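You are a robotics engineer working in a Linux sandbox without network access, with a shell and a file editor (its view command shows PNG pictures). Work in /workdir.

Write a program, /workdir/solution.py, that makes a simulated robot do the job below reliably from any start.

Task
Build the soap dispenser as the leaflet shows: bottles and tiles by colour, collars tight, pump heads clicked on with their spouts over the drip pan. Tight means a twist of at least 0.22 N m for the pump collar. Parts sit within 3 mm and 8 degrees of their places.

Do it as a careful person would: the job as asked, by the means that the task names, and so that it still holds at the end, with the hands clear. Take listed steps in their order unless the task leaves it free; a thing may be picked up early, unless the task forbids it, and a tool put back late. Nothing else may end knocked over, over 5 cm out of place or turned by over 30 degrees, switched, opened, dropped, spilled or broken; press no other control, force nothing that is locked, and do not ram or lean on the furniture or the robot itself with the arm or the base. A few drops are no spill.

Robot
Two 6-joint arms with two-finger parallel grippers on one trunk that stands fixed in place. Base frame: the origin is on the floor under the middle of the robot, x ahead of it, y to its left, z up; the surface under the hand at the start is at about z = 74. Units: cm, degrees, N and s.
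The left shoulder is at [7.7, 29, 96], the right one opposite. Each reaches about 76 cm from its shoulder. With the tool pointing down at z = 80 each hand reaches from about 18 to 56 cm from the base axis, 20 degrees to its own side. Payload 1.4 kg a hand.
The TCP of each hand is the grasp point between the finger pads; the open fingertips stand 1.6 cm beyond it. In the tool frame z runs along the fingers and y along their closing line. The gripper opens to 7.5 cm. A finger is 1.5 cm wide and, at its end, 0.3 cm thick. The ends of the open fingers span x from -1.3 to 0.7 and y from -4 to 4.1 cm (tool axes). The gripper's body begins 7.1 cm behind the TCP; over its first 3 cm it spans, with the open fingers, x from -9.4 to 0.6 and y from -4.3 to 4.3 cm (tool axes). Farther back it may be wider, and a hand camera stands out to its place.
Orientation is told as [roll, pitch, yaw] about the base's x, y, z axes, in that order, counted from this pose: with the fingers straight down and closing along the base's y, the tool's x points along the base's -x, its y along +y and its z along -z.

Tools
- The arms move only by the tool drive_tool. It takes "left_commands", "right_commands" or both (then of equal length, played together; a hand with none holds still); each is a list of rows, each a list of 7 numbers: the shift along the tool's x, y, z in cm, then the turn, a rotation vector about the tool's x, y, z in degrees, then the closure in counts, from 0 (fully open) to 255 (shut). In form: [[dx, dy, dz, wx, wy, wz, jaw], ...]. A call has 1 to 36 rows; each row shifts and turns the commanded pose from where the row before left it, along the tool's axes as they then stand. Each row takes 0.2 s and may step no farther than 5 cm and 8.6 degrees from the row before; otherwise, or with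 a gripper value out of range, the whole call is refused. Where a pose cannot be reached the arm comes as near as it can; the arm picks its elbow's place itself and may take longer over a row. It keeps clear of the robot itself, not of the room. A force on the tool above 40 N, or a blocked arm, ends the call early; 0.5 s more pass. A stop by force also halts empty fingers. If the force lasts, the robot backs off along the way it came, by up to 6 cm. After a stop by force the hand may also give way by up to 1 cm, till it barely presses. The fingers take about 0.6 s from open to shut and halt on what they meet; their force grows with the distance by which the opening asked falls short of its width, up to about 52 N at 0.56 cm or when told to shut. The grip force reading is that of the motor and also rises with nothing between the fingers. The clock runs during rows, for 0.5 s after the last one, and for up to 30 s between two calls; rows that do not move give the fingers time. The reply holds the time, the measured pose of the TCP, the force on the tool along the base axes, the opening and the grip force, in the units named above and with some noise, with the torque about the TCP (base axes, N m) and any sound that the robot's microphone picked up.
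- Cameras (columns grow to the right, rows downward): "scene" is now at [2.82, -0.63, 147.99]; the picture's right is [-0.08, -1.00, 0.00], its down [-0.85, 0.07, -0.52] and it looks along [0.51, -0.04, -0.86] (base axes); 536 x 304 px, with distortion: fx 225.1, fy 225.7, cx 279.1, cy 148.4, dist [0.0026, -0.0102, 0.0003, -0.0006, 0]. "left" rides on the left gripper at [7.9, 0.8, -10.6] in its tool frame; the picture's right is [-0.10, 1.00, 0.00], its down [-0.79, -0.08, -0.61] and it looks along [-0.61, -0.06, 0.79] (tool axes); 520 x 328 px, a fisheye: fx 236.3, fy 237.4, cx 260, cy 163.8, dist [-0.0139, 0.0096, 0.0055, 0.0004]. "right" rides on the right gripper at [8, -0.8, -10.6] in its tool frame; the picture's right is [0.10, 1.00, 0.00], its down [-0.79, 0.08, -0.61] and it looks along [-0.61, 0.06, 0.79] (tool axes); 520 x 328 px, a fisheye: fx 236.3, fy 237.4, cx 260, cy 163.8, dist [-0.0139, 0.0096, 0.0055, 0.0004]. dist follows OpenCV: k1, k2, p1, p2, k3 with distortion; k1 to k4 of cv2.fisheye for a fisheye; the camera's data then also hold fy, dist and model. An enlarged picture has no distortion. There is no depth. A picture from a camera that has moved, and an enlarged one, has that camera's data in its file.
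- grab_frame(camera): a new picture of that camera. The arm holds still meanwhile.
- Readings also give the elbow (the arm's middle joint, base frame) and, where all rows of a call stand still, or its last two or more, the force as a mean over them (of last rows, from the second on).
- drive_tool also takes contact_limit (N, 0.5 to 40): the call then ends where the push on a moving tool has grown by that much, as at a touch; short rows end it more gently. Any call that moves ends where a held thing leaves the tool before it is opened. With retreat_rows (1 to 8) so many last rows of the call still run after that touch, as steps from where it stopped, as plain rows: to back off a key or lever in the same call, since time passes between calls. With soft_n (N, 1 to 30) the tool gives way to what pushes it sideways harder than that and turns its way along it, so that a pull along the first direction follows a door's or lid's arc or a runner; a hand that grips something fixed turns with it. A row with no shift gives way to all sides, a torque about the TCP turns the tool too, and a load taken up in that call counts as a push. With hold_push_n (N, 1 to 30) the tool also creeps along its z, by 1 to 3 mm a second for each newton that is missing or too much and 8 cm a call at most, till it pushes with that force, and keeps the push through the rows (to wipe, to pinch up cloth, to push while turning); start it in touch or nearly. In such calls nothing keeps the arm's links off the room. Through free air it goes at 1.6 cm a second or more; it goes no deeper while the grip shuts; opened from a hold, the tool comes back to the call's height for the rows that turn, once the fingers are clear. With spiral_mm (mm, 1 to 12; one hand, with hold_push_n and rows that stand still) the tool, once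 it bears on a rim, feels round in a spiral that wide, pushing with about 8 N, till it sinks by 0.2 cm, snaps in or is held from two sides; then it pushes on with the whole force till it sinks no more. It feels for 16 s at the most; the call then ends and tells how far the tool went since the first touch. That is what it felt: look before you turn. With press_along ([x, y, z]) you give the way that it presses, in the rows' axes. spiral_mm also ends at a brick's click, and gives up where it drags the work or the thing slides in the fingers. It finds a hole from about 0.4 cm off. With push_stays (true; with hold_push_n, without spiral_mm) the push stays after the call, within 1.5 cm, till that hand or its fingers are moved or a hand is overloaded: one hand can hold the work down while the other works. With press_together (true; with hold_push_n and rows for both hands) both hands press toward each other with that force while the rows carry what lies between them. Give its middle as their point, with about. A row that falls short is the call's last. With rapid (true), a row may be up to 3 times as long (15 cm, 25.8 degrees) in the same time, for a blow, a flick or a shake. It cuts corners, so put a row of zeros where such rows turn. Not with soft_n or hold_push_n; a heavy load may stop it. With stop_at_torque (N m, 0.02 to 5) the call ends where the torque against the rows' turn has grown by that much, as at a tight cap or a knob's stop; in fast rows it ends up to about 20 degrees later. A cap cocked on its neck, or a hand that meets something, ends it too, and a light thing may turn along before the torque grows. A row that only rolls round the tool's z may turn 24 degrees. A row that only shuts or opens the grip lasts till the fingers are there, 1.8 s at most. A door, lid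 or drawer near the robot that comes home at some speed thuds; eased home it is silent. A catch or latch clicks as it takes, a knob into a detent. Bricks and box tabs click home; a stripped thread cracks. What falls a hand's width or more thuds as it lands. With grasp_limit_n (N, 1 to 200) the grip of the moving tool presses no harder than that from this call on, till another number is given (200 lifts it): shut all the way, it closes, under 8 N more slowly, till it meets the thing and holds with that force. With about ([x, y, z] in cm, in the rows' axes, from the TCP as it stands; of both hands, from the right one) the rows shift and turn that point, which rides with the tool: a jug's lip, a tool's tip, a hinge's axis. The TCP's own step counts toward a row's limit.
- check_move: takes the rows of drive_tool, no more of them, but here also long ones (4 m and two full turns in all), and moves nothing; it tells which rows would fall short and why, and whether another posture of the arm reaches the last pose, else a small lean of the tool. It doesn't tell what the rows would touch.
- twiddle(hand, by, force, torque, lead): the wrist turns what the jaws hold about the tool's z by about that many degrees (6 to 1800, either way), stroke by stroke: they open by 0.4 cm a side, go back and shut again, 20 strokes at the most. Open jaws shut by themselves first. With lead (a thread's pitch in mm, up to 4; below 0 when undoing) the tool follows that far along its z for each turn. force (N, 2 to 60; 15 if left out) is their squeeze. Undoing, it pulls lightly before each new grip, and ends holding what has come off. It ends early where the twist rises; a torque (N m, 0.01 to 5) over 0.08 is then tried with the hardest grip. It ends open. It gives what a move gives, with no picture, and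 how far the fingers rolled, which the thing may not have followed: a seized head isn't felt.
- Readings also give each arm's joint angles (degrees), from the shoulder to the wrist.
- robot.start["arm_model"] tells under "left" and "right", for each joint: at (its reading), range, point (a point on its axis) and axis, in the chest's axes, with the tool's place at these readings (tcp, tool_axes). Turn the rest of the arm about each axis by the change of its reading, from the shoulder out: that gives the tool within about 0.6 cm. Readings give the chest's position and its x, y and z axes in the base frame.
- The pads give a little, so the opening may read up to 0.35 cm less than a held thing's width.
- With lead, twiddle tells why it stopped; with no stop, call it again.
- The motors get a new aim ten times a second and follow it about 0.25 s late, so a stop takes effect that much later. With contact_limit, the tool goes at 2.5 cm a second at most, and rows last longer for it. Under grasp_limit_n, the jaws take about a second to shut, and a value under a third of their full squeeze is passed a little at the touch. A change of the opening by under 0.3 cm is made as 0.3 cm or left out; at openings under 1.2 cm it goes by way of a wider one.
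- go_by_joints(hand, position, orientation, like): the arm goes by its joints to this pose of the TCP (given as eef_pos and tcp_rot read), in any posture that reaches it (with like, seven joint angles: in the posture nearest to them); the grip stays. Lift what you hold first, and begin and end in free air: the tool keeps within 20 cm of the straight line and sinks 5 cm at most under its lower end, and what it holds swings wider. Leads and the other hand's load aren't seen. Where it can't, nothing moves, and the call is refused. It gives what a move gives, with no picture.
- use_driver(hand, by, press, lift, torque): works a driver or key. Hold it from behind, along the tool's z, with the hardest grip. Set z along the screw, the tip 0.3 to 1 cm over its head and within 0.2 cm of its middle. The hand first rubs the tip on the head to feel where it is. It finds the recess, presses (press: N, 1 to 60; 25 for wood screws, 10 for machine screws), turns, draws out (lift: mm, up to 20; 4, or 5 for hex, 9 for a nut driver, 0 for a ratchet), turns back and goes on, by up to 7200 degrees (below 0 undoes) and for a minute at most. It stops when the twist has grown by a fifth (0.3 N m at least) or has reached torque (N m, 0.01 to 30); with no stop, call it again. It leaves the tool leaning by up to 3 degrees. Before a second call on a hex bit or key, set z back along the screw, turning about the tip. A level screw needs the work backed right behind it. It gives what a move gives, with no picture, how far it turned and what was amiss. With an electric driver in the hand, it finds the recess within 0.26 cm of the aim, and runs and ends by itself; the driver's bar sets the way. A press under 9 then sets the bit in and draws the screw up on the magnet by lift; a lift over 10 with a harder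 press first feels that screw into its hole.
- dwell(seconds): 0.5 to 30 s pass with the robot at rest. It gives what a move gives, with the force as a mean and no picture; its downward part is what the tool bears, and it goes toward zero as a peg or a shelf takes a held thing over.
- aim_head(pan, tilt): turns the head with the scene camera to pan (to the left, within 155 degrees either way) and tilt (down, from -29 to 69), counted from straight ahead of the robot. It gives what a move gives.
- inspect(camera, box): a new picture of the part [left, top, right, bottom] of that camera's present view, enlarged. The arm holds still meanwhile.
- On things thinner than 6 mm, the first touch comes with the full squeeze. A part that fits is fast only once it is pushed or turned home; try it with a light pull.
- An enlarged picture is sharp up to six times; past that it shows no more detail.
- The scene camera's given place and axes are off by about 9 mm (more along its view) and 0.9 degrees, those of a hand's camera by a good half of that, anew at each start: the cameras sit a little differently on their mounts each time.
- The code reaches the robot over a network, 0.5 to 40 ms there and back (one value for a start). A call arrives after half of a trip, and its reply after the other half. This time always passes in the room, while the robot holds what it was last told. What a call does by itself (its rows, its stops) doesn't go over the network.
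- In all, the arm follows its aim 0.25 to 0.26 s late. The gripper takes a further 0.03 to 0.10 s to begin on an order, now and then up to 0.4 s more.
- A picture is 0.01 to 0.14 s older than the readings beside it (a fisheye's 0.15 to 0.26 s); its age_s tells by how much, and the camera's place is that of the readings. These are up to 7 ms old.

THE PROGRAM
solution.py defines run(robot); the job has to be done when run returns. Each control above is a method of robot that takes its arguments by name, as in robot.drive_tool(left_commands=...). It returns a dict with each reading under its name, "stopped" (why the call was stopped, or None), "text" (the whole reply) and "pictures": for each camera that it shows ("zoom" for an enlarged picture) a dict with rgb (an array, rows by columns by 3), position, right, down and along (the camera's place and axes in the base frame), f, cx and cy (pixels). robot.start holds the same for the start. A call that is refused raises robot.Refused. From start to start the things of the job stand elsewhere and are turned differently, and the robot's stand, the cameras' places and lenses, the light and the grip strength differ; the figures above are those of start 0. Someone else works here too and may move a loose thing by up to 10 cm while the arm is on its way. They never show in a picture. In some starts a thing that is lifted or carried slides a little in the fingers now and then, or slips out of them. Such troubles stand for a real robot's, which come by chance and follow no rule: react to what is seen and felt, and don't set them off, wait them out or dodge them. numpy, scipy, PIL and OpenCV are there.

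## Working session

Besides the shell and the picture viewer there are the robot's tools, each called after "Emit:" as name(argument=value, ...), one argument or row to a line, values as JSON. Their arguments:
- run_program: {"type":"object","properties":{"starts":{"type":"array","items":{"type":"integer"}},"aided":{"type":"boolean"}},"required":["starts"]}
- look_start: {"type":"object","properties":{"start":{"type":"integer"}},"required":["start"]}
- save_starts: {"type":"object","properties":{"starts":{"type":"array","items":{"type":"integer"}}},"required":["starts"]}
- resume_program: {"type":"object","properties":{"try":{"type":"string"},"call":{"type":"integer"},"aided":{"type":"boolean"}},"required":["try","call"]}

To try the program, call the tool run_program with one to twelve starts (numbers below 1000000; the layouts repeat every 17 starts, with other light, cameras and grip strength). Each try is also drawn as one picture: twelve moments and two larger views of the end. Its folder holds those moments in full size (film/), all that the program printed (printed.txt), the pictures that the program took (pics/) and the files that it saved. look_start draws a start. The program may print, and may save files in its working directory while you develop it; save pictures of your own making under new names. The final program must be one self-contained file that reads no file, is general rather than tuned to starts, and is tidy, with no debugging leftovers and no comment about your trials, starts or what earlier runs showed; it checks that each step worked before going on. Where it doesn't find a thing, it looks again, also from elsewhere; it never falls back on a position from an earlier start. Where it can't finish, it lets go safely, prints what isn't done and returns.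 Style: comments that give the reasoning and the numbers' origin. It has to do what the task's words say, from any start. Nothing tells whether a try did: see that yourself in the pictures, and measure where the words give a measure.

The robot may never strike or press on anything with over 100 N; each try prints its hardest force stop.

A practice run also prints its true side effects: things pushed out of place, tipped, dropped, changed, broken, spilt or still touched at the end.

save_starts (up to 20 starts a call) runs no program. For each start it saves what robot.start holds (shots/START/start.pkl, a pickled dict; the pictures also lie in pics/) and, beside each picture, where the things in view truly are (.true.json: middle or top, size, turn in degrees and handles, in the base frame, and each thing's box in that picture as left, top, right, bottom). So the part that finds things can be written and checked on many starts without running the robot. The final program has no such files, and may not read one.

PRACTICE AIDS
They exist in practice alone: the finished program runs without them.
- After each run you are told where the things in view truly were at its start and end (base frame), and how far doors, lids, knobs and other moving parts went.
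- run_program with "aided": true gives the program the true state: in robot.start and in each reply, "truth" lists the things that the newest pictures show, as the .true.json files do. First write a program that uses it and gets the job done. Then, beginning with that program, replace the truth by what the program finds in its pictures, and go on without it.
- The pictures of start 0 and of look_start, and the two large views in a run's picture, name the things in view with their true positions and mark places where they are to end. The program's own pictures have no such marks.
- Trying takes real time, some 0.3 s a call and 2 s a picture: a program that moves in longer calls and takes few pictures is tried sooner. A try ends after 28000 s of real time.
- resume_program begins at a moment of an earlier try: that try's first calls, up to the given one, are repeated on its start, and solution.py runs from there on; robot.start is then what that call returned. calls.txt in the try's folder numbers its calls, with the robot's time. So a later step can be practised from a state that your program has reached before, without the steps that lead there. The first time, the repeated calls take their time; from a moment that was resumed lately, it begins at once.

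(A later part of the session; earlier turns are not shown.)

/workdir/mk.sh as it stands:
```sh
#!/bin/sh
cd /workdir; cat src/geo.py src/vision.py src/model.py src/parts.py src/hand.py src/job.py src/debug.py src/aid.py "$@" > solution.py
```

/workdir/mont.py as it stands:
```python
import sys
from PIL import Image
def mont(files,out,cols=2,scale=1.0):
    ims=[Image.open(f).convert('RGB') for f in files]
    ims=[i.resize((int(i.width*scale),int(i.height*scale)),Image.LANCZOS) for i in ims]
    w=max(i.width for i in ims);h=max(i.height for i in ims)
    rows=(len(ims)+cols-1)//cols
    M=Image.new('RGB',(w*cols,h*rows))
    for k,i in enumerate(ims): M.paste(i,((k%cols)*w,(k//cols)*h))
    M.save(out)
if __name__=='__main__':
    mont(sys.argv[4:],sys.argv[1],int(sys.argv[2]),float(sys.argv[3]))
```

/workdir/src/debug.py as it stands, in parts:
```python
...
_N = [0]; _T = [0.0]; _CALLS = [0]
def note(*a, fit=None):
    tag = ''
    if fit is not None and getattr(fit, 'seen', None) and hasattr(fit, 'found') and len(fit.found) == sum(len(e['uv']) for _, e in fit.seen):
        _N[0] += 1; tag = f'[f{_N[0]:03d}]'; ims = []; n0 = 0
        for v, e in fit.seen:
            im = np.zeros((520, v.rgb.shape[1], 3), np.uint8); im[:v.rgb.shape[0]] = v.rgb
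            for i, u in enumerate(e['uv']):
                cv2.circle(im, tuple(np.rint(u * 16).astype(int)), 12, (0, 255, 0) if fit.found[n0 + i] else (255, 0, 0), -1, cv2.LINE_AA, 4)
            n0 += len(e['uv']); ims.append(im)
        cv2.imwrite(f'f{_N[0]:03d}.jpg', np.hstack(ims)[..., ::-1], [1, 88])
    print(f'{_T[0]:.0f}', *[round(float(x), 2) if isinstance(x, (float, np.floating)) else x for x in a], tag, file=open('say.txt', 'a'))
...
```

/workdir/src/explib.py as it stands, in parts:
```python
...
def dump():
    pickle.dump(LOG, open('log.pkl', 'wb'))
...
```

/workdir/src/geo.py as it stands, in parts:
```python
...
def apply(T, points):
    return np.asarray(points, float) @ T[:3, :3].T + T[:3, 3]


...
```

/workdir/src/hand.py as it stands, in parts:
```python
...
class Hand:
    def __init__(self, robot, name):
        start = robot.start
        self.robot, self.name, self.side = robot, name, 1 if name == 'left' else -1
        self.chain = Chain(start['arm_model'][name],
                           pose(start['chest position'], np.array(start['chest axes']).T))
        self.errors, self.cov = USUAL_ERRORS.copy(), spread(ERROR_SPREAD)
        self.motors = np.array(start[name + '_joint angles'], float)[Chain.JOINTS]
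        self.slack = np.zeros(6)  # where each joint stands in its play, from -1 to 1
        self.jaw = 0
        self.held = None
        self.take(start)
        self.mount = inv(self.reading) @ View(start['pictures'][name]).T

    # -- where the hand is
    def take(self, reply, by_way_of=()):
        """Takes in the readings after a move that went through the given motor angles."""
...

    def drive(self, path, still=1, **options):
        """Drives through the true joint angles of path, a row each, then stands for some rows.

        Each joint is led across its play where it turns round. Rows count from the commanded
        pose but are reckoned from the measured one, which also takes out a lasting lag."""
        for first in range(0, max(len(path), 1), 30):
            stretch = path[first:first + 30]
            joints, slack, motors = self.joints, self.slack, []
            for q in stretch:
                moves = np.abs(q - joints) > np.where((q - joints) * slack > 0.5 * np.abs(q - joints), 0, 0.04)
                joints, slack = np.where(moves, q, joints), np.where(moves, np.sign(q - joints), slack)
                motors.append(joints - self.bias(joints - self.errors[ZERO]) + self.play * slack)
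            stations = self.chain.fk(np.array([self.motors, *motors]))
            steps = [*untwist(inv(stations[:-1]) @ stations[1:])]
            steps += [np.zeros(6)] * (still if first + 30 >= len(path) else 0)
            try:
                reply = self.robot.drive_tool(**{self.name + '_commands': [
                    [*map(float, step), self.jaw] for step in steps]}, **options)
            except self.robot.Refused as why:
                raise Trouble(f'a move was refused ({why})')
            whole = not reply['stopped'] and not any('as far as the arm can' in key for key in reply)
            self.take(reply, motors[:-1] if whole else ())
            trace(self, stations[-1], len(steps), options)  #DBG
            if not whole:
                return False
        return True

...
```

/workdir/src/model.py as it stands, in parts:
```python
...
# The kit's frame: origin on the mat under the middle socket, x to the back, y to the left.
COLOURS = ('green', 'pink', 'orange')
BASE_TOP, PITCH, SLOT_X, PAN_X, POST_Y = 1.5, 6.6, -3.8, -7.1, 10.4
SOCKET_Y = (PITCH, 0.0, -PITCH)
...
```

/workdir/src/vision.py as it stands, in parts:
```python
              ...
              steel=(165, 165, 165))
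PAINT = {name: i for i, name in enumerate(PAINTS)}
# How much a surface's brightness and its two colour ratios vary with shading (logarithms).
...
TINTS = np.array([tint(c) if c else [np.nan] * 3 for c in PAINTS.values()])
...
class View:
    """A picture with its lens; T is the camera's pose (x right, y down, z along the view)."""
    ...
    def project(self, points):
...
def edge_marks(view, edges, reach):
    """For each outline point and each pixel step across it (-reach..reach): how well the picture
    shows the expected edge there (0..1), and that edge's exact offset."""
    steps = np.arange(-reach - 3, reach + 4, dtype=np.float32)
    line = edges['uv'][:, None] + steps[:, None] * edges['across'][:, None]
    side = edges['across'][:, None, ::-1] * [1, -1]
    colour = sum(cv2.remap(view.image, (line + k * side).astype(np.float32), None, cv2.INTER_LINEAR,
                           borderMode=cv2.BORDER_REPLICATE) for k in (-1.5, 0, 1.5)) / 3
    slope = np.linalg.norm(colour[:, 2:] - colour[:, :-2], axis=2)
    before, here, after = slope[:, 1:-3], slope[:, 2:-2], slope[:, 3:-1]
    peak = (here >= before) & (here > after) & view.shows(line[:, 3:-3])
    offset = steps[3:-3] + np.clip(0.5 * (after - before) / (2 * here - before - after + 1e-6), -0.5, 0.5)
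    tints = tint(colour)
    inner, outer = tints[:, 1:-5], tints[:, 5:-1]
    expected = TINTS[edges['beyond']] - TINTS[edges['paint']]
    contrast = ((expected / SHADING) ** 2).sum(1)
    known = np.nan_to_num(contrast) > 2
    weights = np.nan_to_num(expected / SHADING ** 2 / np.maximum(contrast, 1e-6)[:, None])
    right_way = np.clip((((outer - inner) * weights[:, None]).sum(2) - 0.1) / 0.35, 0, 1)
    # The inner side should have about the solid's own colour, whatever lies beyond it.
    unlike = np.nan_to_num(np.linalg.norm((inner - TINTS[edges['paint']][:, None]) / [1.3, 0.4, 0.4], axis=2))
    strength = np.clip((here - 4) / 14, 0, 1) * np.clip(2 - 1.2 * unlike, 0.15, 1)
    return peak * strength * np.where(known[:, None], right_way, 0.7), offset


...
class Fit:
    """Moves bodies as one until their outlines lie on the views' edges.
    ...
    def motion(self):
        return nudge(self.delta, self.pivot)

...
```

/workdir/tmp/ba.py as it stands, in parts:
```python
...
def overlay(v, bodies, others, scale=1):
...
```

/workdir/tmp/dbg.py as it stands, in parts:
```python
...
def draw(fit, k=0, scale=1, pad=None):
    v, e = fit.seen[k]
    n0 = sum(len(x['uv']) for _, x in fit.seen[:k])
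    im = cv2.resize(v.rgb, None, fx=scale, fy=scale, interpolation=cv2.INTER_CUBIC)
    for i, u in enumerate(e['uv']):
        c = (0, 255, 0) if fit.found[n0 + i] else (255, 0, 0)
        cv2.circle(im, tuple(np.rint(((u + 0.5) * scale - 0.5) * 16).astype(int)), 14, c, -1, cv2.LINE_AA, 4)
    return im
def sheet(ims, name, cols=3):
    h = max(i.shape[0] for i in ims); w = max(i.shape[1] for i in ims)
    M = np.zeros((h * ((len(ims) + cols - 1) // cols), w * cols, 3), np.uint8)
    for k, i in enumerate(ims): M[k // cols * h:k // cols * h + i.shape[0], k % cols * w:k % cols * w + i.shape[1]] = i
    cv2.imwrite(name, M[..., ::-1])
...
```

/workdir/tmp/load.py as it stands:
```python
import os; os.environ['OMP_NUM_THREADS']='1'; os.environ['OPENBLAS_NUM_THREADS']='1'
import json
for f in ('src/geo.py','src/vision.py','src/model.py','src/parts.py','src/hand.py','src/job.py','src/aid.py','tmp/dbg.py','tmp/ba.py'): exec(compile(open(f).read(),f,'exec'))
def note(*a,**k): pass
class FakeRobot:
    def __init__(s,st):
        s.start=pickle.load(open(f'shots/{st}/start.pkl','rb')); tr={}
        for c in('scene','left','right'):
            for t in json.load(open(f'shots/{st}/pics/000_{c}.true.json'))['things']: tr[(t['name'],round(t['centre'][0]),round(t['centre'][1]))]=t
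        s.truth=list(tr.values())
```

```bash
cd /workdir && grep -v "   >" runs/008_start6/say.txt | cut -c1-170 | sed -n 22,52p; cd runs/008_start2; python3 ../../mont.py ../../tmp/a.png 2 0.9 f012.jpg f016.jpg f020.jpg f021.jpg ../008_start6/f012.jpg ../008_start6/f016.jpg ../008_start6/f019.jpg ../008_start6/f020.jpg
```

```text
45 ===== green tile left 28.0 2.5 
45 travel left [42.17 17.4  82.97] rise 0 lack 0.1 
49 locate left [ 0.4  -0.05 -0.26 -0.17  0.01 -0.17] sd [0.28 0.21 0.23] [0.02 0.01 0.02] 0.95 453 [f011]
49 measure green tile [ 0.16 -0.   -0.19 -0.09 -0.06 -0.39] [0.02 0.   0.01 0.12 0.4  0.21] 0.99 107 [f012]
52 locate left [ 0.09  0.01 -0.02 -0.04 -0.01 -0.67] sd [0.18 0.19 0.13] [0.02 0.01 0.02] 0.91 386 [f013]
52 measure green tile [ 0.03 -0.    0.01  0.06  0.06 -0.02] [0.01 0.   0.01 0.11 0.34 0.34] 0.78 92 [f014]
59 locate left [ 0.12 -0.05  0.16 -0.01 -0.21 -0.1 ] sd [0.22 0.17 0.18] [0.02 0.01 0.02] 0.95 476 [f015]
59 measure green tile [  0.33  -0.04   0.04  -1.67 -11.53  -0.46] [0.01 0.01 0.02 0.31 0.19 0.15] 0.86 132 [f016]
59 travel left [48.73  6.65 81.97] rise 2 lack 0.1 
62 locate left [ 0.02  0.11 -0.14 -0.18  0.27  0.15] sd [0.23 0.21 0.24] [0.01 0.01 0.01] 0.95 1057 [f017]
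62 measure green tile [-0.02 -0.02  0.03 -1.    0.5  -0.67] [0.02 0.   0.02 0.23 0.19 0.17] 0.94 139 [f018]
66 locate left [-0.06 -0.05  0.3   0.1  -0.09  0.04] sd [0.15 0.14 0.13] [0.01 0.01 0.01] 0.92 1023 [f019]
66 measure green tile [ 0.04 -0.01 -0.07 -0.3  -0.06 -0.07] [0.01 0.   0.02 0.19 0.21 0.15] 0.91 113 [f020]
66 align [-0.36  0.12  0.52  0.84  0.54  0.1 ] 
70 locate left [-0.04 -0.2   0.59 -0.19 -0.42 -0.03] sd [0.16 0.15 0.16] [0.01 0.01 0.01] 0.91 999 [f021]
70 measure green tile [-0.01  0.01  0.02  0.27 -0.13 -0.07] [0.01 0.   0.02 0.22 0.19 0.16] 0.92 141 [f022]
70 align [-0.27 -0.09  0.5  -0.46 -0.05  0.68] 
74 locate left [-0.52 -0.17  0.09  0.32  0.44  0.57] sd [0.15 0.14 0.14] [0.01 0.01 0.01] 0.48 551 [f023]
74 locate left [-0.54 -0.11 -0.21  0.11 -5.24  0.15] sd [0.69 0.65 0.62] [0.01 0.01 0.01] 0.82 923 [f024]
74 measure green tile [ 0.03  0.   -0.05  0.23 -0.41  0.47] [0.02 0.01 0.02 0.26 0.2  0.18] 0.91 135 [f025]
74 align [ 0.37 -0.49 -0.22 -0.81 -6.88 -0.98] 
80 locate left [ 0.11 -0.57 -0.33 -0.62  0.02 -2.51] sd [0.2  0.19 0.19] [0.01 0.01 0.01] 0.76 865 [f026]
80 measure green tile [-0.04  0.   -0.04 -0.3   3.2  -0.52] [0.02 0.   0.02 0.23 0.2  0.19] 0.92 140 [f027]
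80 align [-0.   -0.4  -0.33  0.4   3.04 -1.96] 
84 locate left [ 0.22 -0.56  0.03 -0.21 -0.33 -3.17] sd [0.17 0.16 0.15] [0.01 0.01 0.01] 0.8 897 [f028]
84 measure green tile [ 0.03 -0.   -0.04  0.17 -0.27  0.07] [0.01 0.   0.02 0.26 0.2  0.18] 0.86 131 [f029]
84 align [ 0.09 -0.26  0.09  0.45 -0.47 -3.17] 
84 TRUTH [('green name tile', [48.6, 7.2, 79.3], -91.0, 13), ('pink name tile', [42.5, 33.0, 76.4], -90.0, 0), ('orange name tile', [42.5, 25.2, 76.4], -90.0, 0)] 
84 CHECKPOINT 81 aligned 
90 locate left [ 0.38 -0.52  0.47 -0.69  0.02 -0.95] sd [0.31 0.29 0.28] [0.01 0.01 0.01] 0.86 971 [f030]
90 measure green tile [-0.01 -0.   -0.   -0.43  1.52 -0.28] [0.02 0.   0.02 0.25 0.24 0.2 ] 0.9 135 [f031]
```

View /workdir/tmp/a.png

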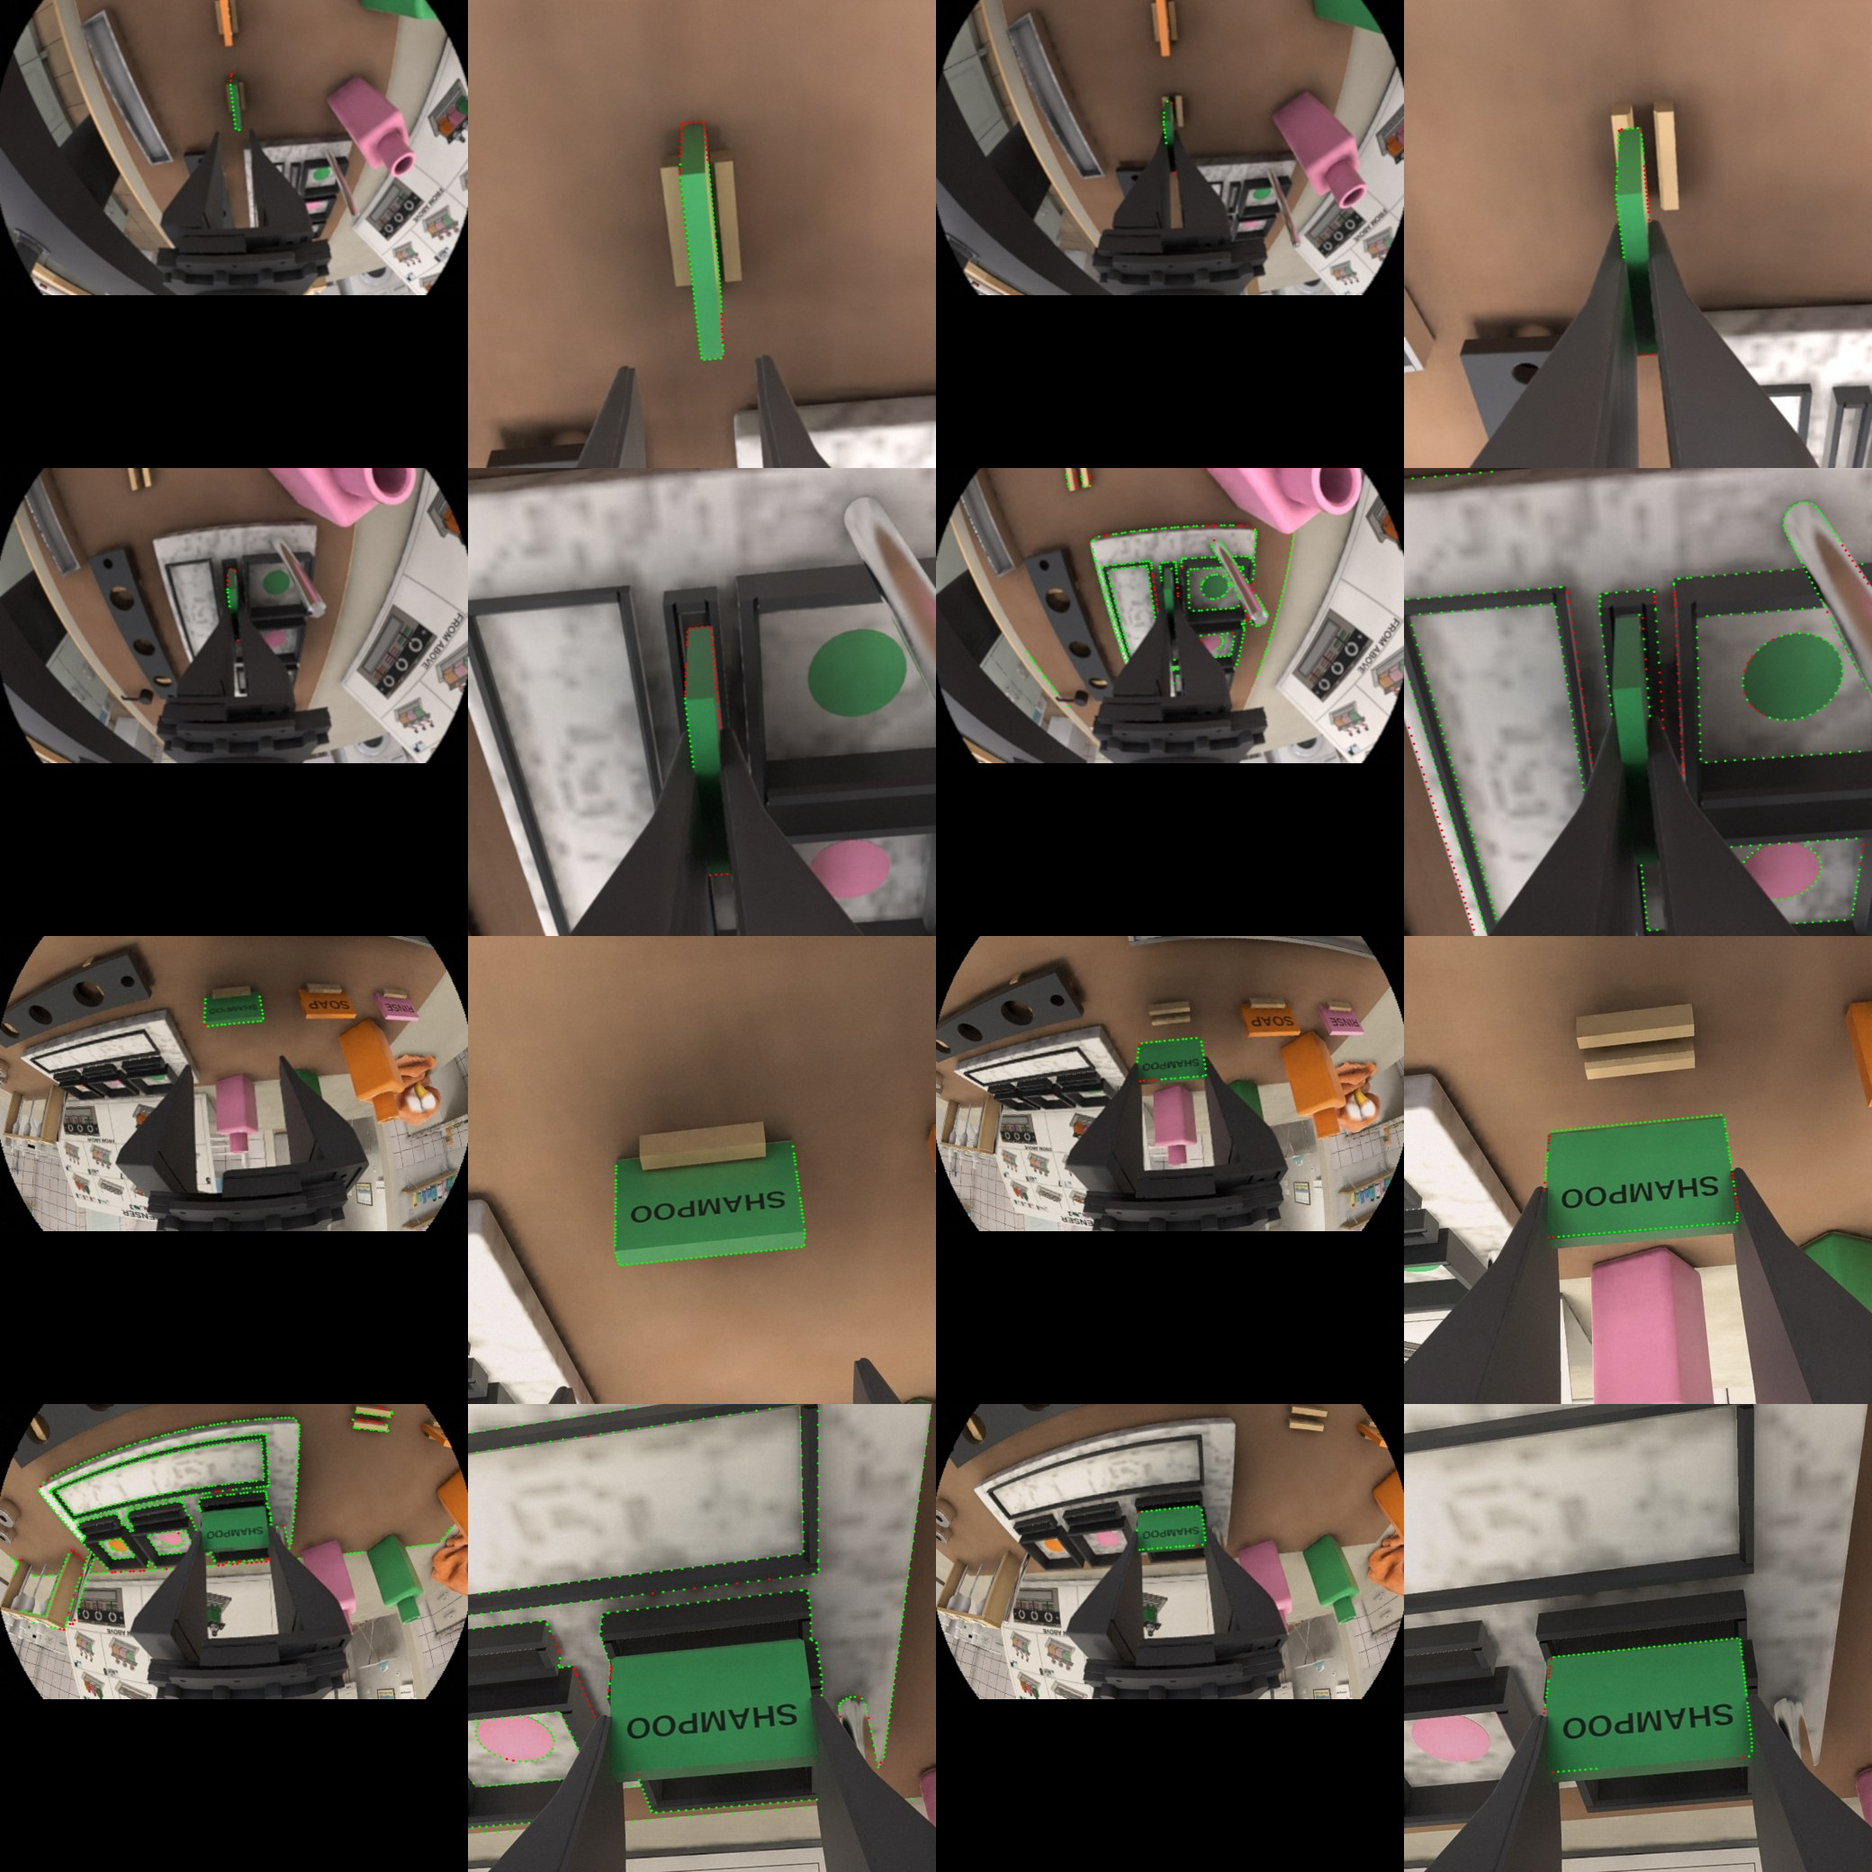

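```bash
cd /workdir && ls runs/008_start6/pics | sed -n 1,12p | tr '\n' ' '; head -5 runs/008_start6/calls.txt | cut -c1-150; python3 - <<'EOF'
s=open('src/vision.py').read()
s=s.replace('''    return peak * strength * np.where(known[:, None], right_way, 0.7), offset
''','''    marks = strength * np.where(known[:, None], right_way, 0.7)
    # A vivid solid is told by its hue alone, which light and shade on its faces hardly change.
    vivid = np.isin(edges['paint'], [PAINT[c] for c in COLOURS])
    hue = TINTS[edges['paint'][vivid], None, 1:]
    inside, outside = ((x[vivid, :, 1:] * hue).sum(2) / (hue ** 2).sum(2) for x in (inner, outer))
    marks[vivid] = (np.clip((here[vivid] - 2) / 8, 0, 1) * np.clip((inside - outside - 0.1) / 0.2, 0, 1)
                    * np.clip((inside - 0.25) / 0.2, 0, 1) * np.clip((0.85 - outside) / 0.2, 0, 1))
    return peak * marks, offset
''')
s=s.replace("PAINT = {name","COLOURS = ('green', 'pink', 'orange')\nPAINT = {name")
open('src/vision.py','w').write(s)
s=open('src/model.py').read()
s=s.replace("COLOURS = ('green', 'pink', 'orange')\n","")
open('src/model.py','w').write(s)
s=open('src/hand.py').read()
s=s.replace("def drive(self, path, still=1, **options):","def drive(self, path, still=1, trim=0.4, **options):")
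s=s.replace('''Rows count from the commanded
        pose but are reckoned from the measured one, which also takes out a lasting lag."""''','''The share trim of the last move's
        miss is made up for (all of it would overshoot); in touch with something, trim is 0."""''')
s=s.replace('''            joints, slack, motors = self.joints, self.slack, []
''','''            joints, slack, motors = self.joints, self.slack, []
            miss = self.motors - self.aim
            origin = self.motors - (1 - trim) * np.clip(miss, -0.6, 0.6) if trim and len(stretch) else self.aim
''').replace("np.array([self.motors, *motors])","np.array([origin, *motors])")
s=s.replace('''            self.take(reply, motors[:-1] if whole else ())
''','''            self.take(reply, motors[:-1] if whole else ())
            self.aim = [origin, *motors][-1] if whole else self.motors
''')
s=s.replace("        self.take(start)\n","        self.take(start)\n        self.aim = self.motors\n")
open('src/hand.py','w').write(s)
s=open('src/debug.py').read()
s=s.replace("        cv2.imwrite(f'f{_N[0]:03d}.jpg'","        pickle.dump(fit.args, open(f'f{_N[0]:03d}.pkl', 'wb'))\n        cv2.imwrite(f'f{_N[0]:03d}.jpg'")
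s+='''
def _registry():
    out = {}
    for k, v in list(globals().items()):
        if k.isupper():
            for kk, vv in ([(k, v)] + [(f'{k}[{a!r}]', b) for a, b in (v.items() if isinstance(v, dict) else enumerate(v) if isinstance(v, list) else ())]):
                if isinstance(vv, list) and vv and isinstance(vv[0], Solid): out[id(vv)] = kk
    return out
_REG = _registry(); _vi = View.__init__; _fi = Fit.__init__
def _v(s, picture, T=None):
    _vi(s, picture, T); s.meta = {k: v for k, v in picture.items() if k != 'rgb'}; s.call = _CALLS[0]
def _f(s, views, bodies, others, pivot, prior, **kw):
    enc = lambda B: [(_REG[id(a)], T) for a, T in B if id(a) in _REG]
    s.args = dict(views=[(v.call, v.meta, v.T.copy()) for v in views], bodies=enc(bodies), others=enc(others), pivot=pivot, prior=prior, kw=kw)
    _fi(s, views, bodies, others, pivot, prior, **kw)
View.__init__ = _v; Fit.__init__ = _f
'''
open('src/debug.py','w').write(s)
EOF
cat >> tmp/load.py <<'EOF'
import glob
def replay(run,n):
    a=pickle.load(open(f'runs/{run}/f{n:03d}.pkl','rb')); V=[]
    for call,meta,T in a['views']:
        f=[x for x in glob.glob(f'runs/{run}/pics/*.png') if int(os.path.basename(x).split('_')[0])==call]
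        V.append(View(dict(meta,rgb=cv2.imread(f[0])[...,::-1]),T))
    dec=lambda B:[(eval(k),T) for k,T in B]
    return V,dec(a['bodies']),dec(a['others']),a['pivot'],a['prior']
EOF
cat > tmp/sy.sh <<'EOF'
#!/bin/sh
# sy.sh run from to : say.txt without moves
grep -v "   >" /workdir/runs/$1/say.txt | grep -v travel | cut -c1-${4:-165} | sed -n "$2,$3p"
EOF
chmod +x tmp/sy.sh; ./mk.sh tmp/e6.py
```

```text
000_left.json 000_left.png 000_right.json 000_right.png 000_scene.json 000_scene.png 006_left.json 006_left.png 007_zoom.json 007_zoom.png 010_left.json 010_left.png 1 3.6 s drive_tool
2 7.1 s drive_tool
3 8.5 s drive_tool
4 9.4 s drive_tool
5 9.4 s grab_frame
```

Emit:
run_program(
  starts=[2],
  aided=true,
)

```text
start 2: the program crashed; ended at 145 s after 152 calls; force stops 0; side effects: sd tile2 is still touched; picture: runs/010_start2/film.png
truly, at the start (base frame, cm): green refill bottle middle [52.0, 28.8, 80.2], turned -80.0 degrees; green name tile middle [37.5, 17.4, 76.4], turned -90.0 degrees; pump insert middle [50.5, -20.5, 82.1], turned -90.0 degrees; pink refill bottle middle [50.1, 16.1, 80.2], turned -141.0 degrees; pink name tile middle [37.5, 33.0, 76.4], turned -90.0 degrees; pump insert middle [50.5, -26.0, 82.1], turned -90.0 degrees; orange refill bottle middle [51.5, 36.3, 80.2], turned 43.0 degrees; orange name tile middle [37.5, 25.2, 76.4], turned -90.0 degrees; pump insert middle [50.5, -31.5, 82.1], turned -90.0 degrees; black yoke middle [33.0, 0.0, 76.2], turned -90.0 degrees; steel drip pan middle [26.6, 19.3, 75.6], turned 98.0 degrees; pump collar middle [45.3, -20.3, 75.9], turned -92.0 degrees; pump head middle [25.8, -12.3, 75.8], turned -84.0 degrees; pump collar middle [38.8, -29.0, 75.9], turned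 -101.0 degrees; pump head middle [31.5, -24.2, 75.8], turned -105.0 degrees; pump collar middle [37.4, -36.9, 75.9], turned 75.0 degrees
truly, at the end (base frame, cm): green refill bottle middle [52.0, 28.8, 80.2], turned -80.0 degrees; green name tile middle [43.7, 6.8, 78.4], turned -90.0 degrees; pump insert middle [50.5, -20.5, 82.1], turned -90.0 degrees; pink refill bottle middle [50.1, 16.1, 80.2], turned -141.0 degrees; pink name tile middle [43.7, 0.0, 78.0], turned -89.0 degrees; pump insert middle [50.5, -26.0, 82.1], turned -90.0 degrees; orange refill bottle middle [51.5, 36.3, 80.2], turned 43.0 degrees; orange name tile middle [43.3, -6.2, 80.5], turned -91.0 degrees; pump insert middle [50.5, -31.5, 82.1], turned -90.0 degrees; black yoke middle [33.0, 0.0, 76.2], turned -90.0 degrees; steel drip pan middle [26.6, 19.3, 75.6], turned 98.0 degrees; pump collar middle [45.3, -20.3, 75.9], turned -92.0 degrees; pump head middle [25.8, -12.3, 75.8], turned -84.0 degrees; pump collar middle [38.8, -29.0, 75.9], turned -101.0 degrees; pump head middle [31.5, -24.2, 75.8], turned -105.0 degrees; pump collar middle [37.4, -36.9, 75.9], turned 75.0 degrees
Traceback (most recent call last):
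  File "solution.py", line 1116, in run
    simple(job, p, seat_of(job, kind, COLOURS.index(p.colour) if p.colour else k))
    ~~~~~~^^^^^^^^^^^^^^^^^^^^^^^^^^^^^^^^^^^^^^^^^^^^^^^^^^^^^^^^^^^^^^^^^^^^^^^^
  File "solution.py", line 1090, in simple
    job.align(hand, up(kind.entry + 0.35) @ plan.goal)
    ~~~~~~~~~^^^^^^^^^^^^^^^^^^^^^^^^^^^^^^^^^^^^^^^^^
  File "solution.py", line 990, in align
    hand.settle(goal @ inv(hand.hold), 0.04, 1.0)
    ~~~~~~~~~~~^^^^^^^^^^^^^^^^^^^^^^^^^^^^^^^^^^
  File "solution.py", line 761, in settle
    if not self.move(T, pace):
           ~~~~~~~~~^^^^^^^^^
  File "solution.py", line 756, in move
    return self.drive(self.line(T, pace), **options)
                      ~~~~~~~~~^^^^^^^^^
  File "solution.py", line 752, in line
    raise Trouble('a pose is out of reach')
<run_path>.Trouble: a pose is out of reach
```

```bash
cd /workdir && sed -n '/===== green/,/===== pink/p' runs/010_start2/say.txt | cut -c1-150 | sed -n 14,70p; tail -12 runs/010_start2/say.txt | cut -c1-170
```

```text
56 locate left [ 0.    0.09  0.09 -0.14 -0.01  0.42] sd [0.18 0.15 0.13] [0.01 0.02 0.02] 0.87 331 [f015]
56 measure green tile [-0.31 -0.11  0.3   0.41  1.19  1.86] [0.1  0.01 0.15 0.16 1.01 0.22] 0.9 62 [f016]
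56 travel left [43.79  6.95 82.16] rise 2 lack 0.1 
58    > l 10 [43.69  6.83 82.21] lag [-0.13 -0.07  0.05] [-0.14 -0.01  0.18] F [ 0.6  -0.63  1.19] M [0.01 0.06 0.01] w 0.44 30.7   
58 locate left [-0.1   0.01 -0.35  0.26  0.03  0.09] sd [0.23 0.21 0.24] [0.01 0.01 0.01] 0.81 814 [f017]
58 measure green tile [ 0.06  0.05 -0.04 -1.01  0.44 -1.76] [0.06 0.01 0.1  0.15 1.14 0.28] 0.78 43 [f018]
60    > l 3 [43.77  6.87 81.02] lag [-0.01 -0.    0.04] [ 0.4  -0.11  0.32] F [-1.5  0.2  0.9] M [0.02 0.   0.  ] w 0.44 30.2   
61    > l 2 [43.71  6.97 80.78] lag [-0.04  0.07 -0.2 ] [0.2  0.02 0.  ] F [ 3.3 -2.6 -0.9] M [ 0.03 -0.01  0.02] w 0.44 30.4   
62    > l 2 [43.83  6.91 80.96] lag [ 0.08  0.01 -0.02] [-0.04 -0.21 -0.1 ] F [ 0.6 -1.6  0. ] M [ 0.05 -0.02  0.  ] w 0.44 29.8   
63    > l 2 [43.86  6.85 81.11] lag [ 0.1  -0.07  0.13] [-0.11 -0.13 -0.19] F [-3.2  1.8  0.1] M [ 0.03 -0.01 -0.01] w 0.44 30.3   
63 locate left [ 0.04  0.04  0.05 -0.08  0.16  0.08] sd [0.15 0.16 0.11] [0.   0.01 0.01] 0.8 744 [f019]
63 measure green tile [-0.09 -0.04  0.02  1.81 -5.13  0.88] [0.06 0.01 0.09 0.13 1.15 0.26] 0.73 43 [f020]
63 align [ 0.01 -0.34  0.21 -5.32  1.82 -0.92] 
64    > l 4 [43.77  6.91 81.03] lag [-0.   -0.01  0.  ] [-0.61  0.36 -0.16] F [-3.7  3.9 -1.1] M [-0.02  0.04 -0.05] w 0.44 30.2   
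65    > l 2 [43.71  6.99 81.04] lag [-0.06  0.07  0.03] [-0.11  0.22  0.11] F [-3.7  3.2  0. ] M [-0.04  0.   -0.05] w 0.44 30.0   
66    > l 2 [43.79  6.92 80.97] lag [-0.01  0.03 -0.07] [-0.14  0.04  0.09] F [ 1.2 -0.3  0.4] M [-0.02  0.06 -0.03] w 0.44 29.8   
67    > l 2 [43.78  6.9  81.03] lag [ 0.01 -0.02  0.03] [ 0.08  0.01 -0.02] F [-0.1  2.2 -0.7] M [-0.03  0.01 -0.03] w 0.44 30.2   
67 locate left [ 0.12  0.21 -0.05  0.08 -0.02  0.33] sd [0.15 0.15 0.12] [0.   0.01 0.01] 0.8 684 [f021]
67 measure green tile [ 0.04 -0.01  0.04 -0.49 -2.06 -0.08] [0.05 0.01 0.06 0.1  1.05 0.14] 0.74 57 [f022]
67 align [ 0.14  0.15 -0.05 -1.89 -0.53  0.32] 
68    > l 2 [43.72  6.81 81.05] lag [-0.04 -0.01 -0.  ] [-0.19  0.08 -0.21] F [-3.8  2.5  0.4] M [-0.05  0.03  0.  ] w 0.44 30.2   
69    > l 2 [43.79  6.78 81.08] lag [ 0.05 -0.    0.04] [-0.01  0.07  0.06] F [-2.3  2.8  0.3] M [-0.04  0.01 -0.02] w 0.44 29.8   
70    > l 2 [43.83  6.75 81.12] lag [ 0.02 -0.06  0.03] [ 0.1   0.22 -0.02] F [-3.6  2.2  0.3] M [-0.06  0.01 -0.01] w 0.44 30.3   
71    > l 2 [43.65  6.94 80.82] lag [-0.17  0.03 -0.22] [ 0.19  0.01 -0.05] F [ 8.7 -6.4 -1.9] M [-0.03  0.11  0.01] w 0.44 30.5   
71 locate left [ 0.05 -0.05  0.08 -0.11 -0.    0.04] sd [0.15 0.14 0.15] [0.   0.01 0.01] 0.77 677 [f023]
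71 measure green tile [-0.02 -0.01  0.05  0.16 -0.98  0.35] [0.06 0.01 0.07 0.1  0.94 0.25] 0.69 42 [f024]
71 align [-0.11 -0.01 -0.18 -0.89  0.2  -0.27] 
72    > l 2 [43.82  6.84 81.15] lag [ 0.05 -0.    0.07] [-0.02 -0.35  0.09] F [-3.3  4.2  0.5] M [-0.04  0.01  0.03] w 0.44 30.3   
73    > l 2 [43.83  6.81 81.15] lag [ 0.02 -0.05  0.07] [-0.   -0.27  0.4 ] F [-3.6  2.9 -1.2] M [-0.01 -0.06  0.  ] w 0.44 29.7   
74    > l 2 [43.81  6.88 81.12] lag [0.03 0.02 0.07] [-0.07  0.01 -0.06] F [ 1.2 -1.  -0.1] M [ 0.    0.   -0.01] w 0.44 30.3   
75    > l 2 [43.86  6.82 80.99] lag [ 0.1  -0.03 -0.03] [ 0.13  0.26 -0.37] F [-3.6  3.   0.6] M [-0.02 -0.01 -0.02] w 0.44 29.8   
75 locate left [-0.01  0.03 -0.1   0.14 -0.02 -0.17] sd [0.12 0.12 0.12] [0.   0.01 0.01] 0.79 676 [f025]
75 measure green tile [ 0.05  0.02 -0.02 -0.25  7.23 -0.01] [0.07 0.01 0.1  0.12 0.89 0.08] 0.76 68 [f026]
75 align [ 0.06  0.42 -0.19  7.48  0.08 -0.15] 
77    > l 5 [43.57  6.96 80.95] lag [-0.17  0.1  -0.15] [ 0.53 -0.12  0.24] F [ 6.6 -5.4 -0.7] M [0.06 0.01 0.03] w 0.44 30.4   
78    > l 2 [43.77  6.85 81.07] lag [-0.   -0.04  0.  ] [0.03 0.02 0.01] F [ 5.1 -4.2 -1. ] M [-0.01  0.11  0.05] w 0.44 30.7   
79    > l 2 [43.76  6.85 81.05] lag [-0.04 -0.02 -0.04] [0.1  0.21 0.01] F [ 0.9 -0.9  0.4] M [ 0.   -0.03  0.02] w 0.44 30.4   
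80    > l 2 [43.68  6.99 80.96] lag [-0.11  0.08 -0.12] [-0.03  0.16  0.01] F [ 3.4 -2.2 -0.3] M [-0.03  0.02 -0.01] w 0.44 30.2   
80 locate left [ 0.03  0.05 -0.08  0.    0.04 -0.21] sd [0.18 0.18 0.15] [0.   0.01 0.01] 0.81 718 [f027]
80 measure green tile [-0.04 -0.    0.04  0.32  0.11  0.06] [0.06 0.01 0.1  0.16 1.04 0.12] 0.55 41 [f028]
80 align [-0.11  0.12 -0.22  0.15  0.5  -0.26] 
80 TRUTH [('green name tile', [43.7, 7.1, 79.6], -89.0, 1), ('pink name tile', [37.5, 33.0, 76.4], -90.0, 0), ('orange name tile', [37.5, 25.2, 76.4],
80 CHECKPOINT 79 aligned 
82    > l 5 [43.75  6.95 80.49] lag [-0.01 -0.02  0.14] [-0.18  0.06 -0.2 ] F [-0.08  0.38  1.26] M [-0.03  0.04 -0.01] w 0.44 29.9   
84    > l 5 [43.75  6.94 80.13] lag [-0.01  0.01  0.07] [-0.09  0.06 -0.09] F [-0.48  0.97  1.67] M [-0.02  0.06  0.01] w 0.44 30.0   
85    > l 4 [43.77  7.   80.07] lag [0.   0.07 0.26] [ 0.2  -0.16 -0.09] F [ 2.56 -2.38  5.37] M [0.07 0.03 0.01] w 0.44 29.9   
85 locate left [-0.04 -0.03  0.01  0.03 -0.05  0.17] sd [0.28 0.28 0.24] [0.   0.01 0.01] 0.82 717 [f029]
85 measure green tile [-0.08  0.03 -0.1   0.74 -2.97 -1.33] [0.07 0.01 0.09 0.16 1.36 0.3 ] 0.57 29 [f030]
85 seated [-0.04 -0.18  0.24 -2.77  0.51  1.33] 
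86    > l 2 [43.7   7.04 79.94] lag [-0.02  0.13  0.19] [ 0.2  -0.16 -0.19] F [ 0.24 -0.44  3.05] M [0.03 0.05 0.02] w 1.25 0.0   
88    > l 6 [43.72  7.   83.71] lag [ 0.04 -0.04 -0.26] [-0.01 -0.02 -0.  ] F [ 0.57 -0.12 -1.7 ] M [ 0.06  0.01 -0.01] w 1.25 0.1   
88 locate left [-0.03  0.    0.02  0.05 -0.05  0.15] sd [0.16 0.16 0.14] [0.01 0.01 0.01] 0.77 748 [f031]
88 measure green tile [ 0.01  0.   -0.12  2.47 -0.43  1.45] [0.01 0.13 0.14 1.13 0.18 0.11] 0.81 62 [f032]
88 RESULT green tile [ 0.01  0.   -0.12  2.47 -0.43  1.45] 
88 TRUTH [('green name tile', [43.7, 6.8, 78.4], -90.0, 12), ('pink name tile', [37.5, 33.0, 76.4], -90.0, 0), ('orange name tile', [37.5, 25.2, 76.4]
88 CHECKPOINT 89 pink tile 
88 ===== pink tile left 10.0 2.22 
134 locate left [ 0.14 -0.05  0.   -0.28 -0.15 -0.38] sd [0.19 0.12 0.11] [0.01 0.01 0.01] 0.83 310 [f055]
134 measure orange tile [ 0.04 -0.01  0.03 -0.02 -0.04 -0.16] [0.02 0.   0.01 0.12 0.35 0.22] 1.0 109 [f056]
136    > l 3 [37.44 25.13 77.67] lag [-0.12 -0.11 -0.01] [ 0.01  0.44 -0.21] F [-1.7  0.3  2. ] M [-0.04  0.01  0.01] w 6.01 0.1   
136    > l 2 [37.52 25.18 77.63] lag [-0.06  0.04 -0.06] [-0.06  0.2   0.05] F [-0.2  0.  -0.9] M [0.05 0.04 0.02] w 6.01 0.1   
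138    > l 2 [37.56 25.14 77.64] lag [ 0.01 -0.05 -0.02] [ 0.02 -0.01 -0.02] F [ 0.38 -0.03  0.02] M [-0.01  0.01  0.03] w 4.29 28.8 {'grasp_limit_n': 30}  
140    > l 5 [37.45 25.17 80.54] lag [-0.06  0.03 -0.13] [0.01 0.04 0.01] F [ 0.19  0.02 -2.75] M [-0.01 -0.02 -0.01] w 4.29 29.3   
140 locate left [ 0.1   0.02 -0.05 -0.24 -0.22 -0.22] sd [0.19 0.13 0.12] [0.01 0.01 0.01] 0.8 358 [f057]
140 measure orange tile [  0.36  -0.03  -0.03  -1.71 -11.67  -0.78] [0.01 0.01 0.03 0.28 0.16 0.14] 0.9 127 [f058]
140 travel left [43.94 -6.56 81.84] rise 12 lack 0.1 
145    > l 22 [43.36 -6.14 82.04] lag [0.06 0.04 0.11] [-0.27 -0.13 -0.04] F [-3.33  2.5  -0.23] M [-0.01 -0.01  0.  ] w 4.29 28.6   
145 locate left [ 0.04 -0.   -0.06  0.18 -0.14  0.02] sd [0.2  0.19 0.21] [0.01 0.01 0.01] 0.89 1095 [f059]
145 measure orange tile [ 0.06 -0.02 -0.03 -0.63  0.33 -0.46] [0.02 0.   0.03 0.18 0.17 0.15] 0.92 132 [f060]
```

```bash
cd /workdir && cat > tmp/t16.py <<'EOF'
exec(open('tmp/load.py').read())
V,B,O,P,C=replay('010_start2',58)
a=overlay(V[1],B,O,2)[250:900,150:900]
f=Fit(V,B,O,P,C); print(f.delta,f.support)
b=draw(f,1,2)[250:900,150:900]
v=V[1]; 
for im,T in((a,B[0][1]),(b,f.motion@B[0][1])):
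    for u in v.project(apply(T,B[0][0][0].corners)): cv2.circle(im,(int(u[0]*2-150),int(u[1]*2-250)),4,(0,0,255),-1)
V,B,O,P,C=replay('010_start2',26); f=Fit(V,B,O,P,C)
sheet([a,b,draw(f,1,2)[150:800,300:700]],'tmp/a.png',3)
EOF
python3 tmp/t16.py
```

```text
Traceback (most recent call last):
  File "/workdir/tmp/t16.py", line 2, in <module>
    V,B,O,P,C=replay('010_start2',58)
              ~~~~~~^^^^^^^^^^^^^^^^^
  File "<string>", line 16, in replay
IndexError: list index out of range
```

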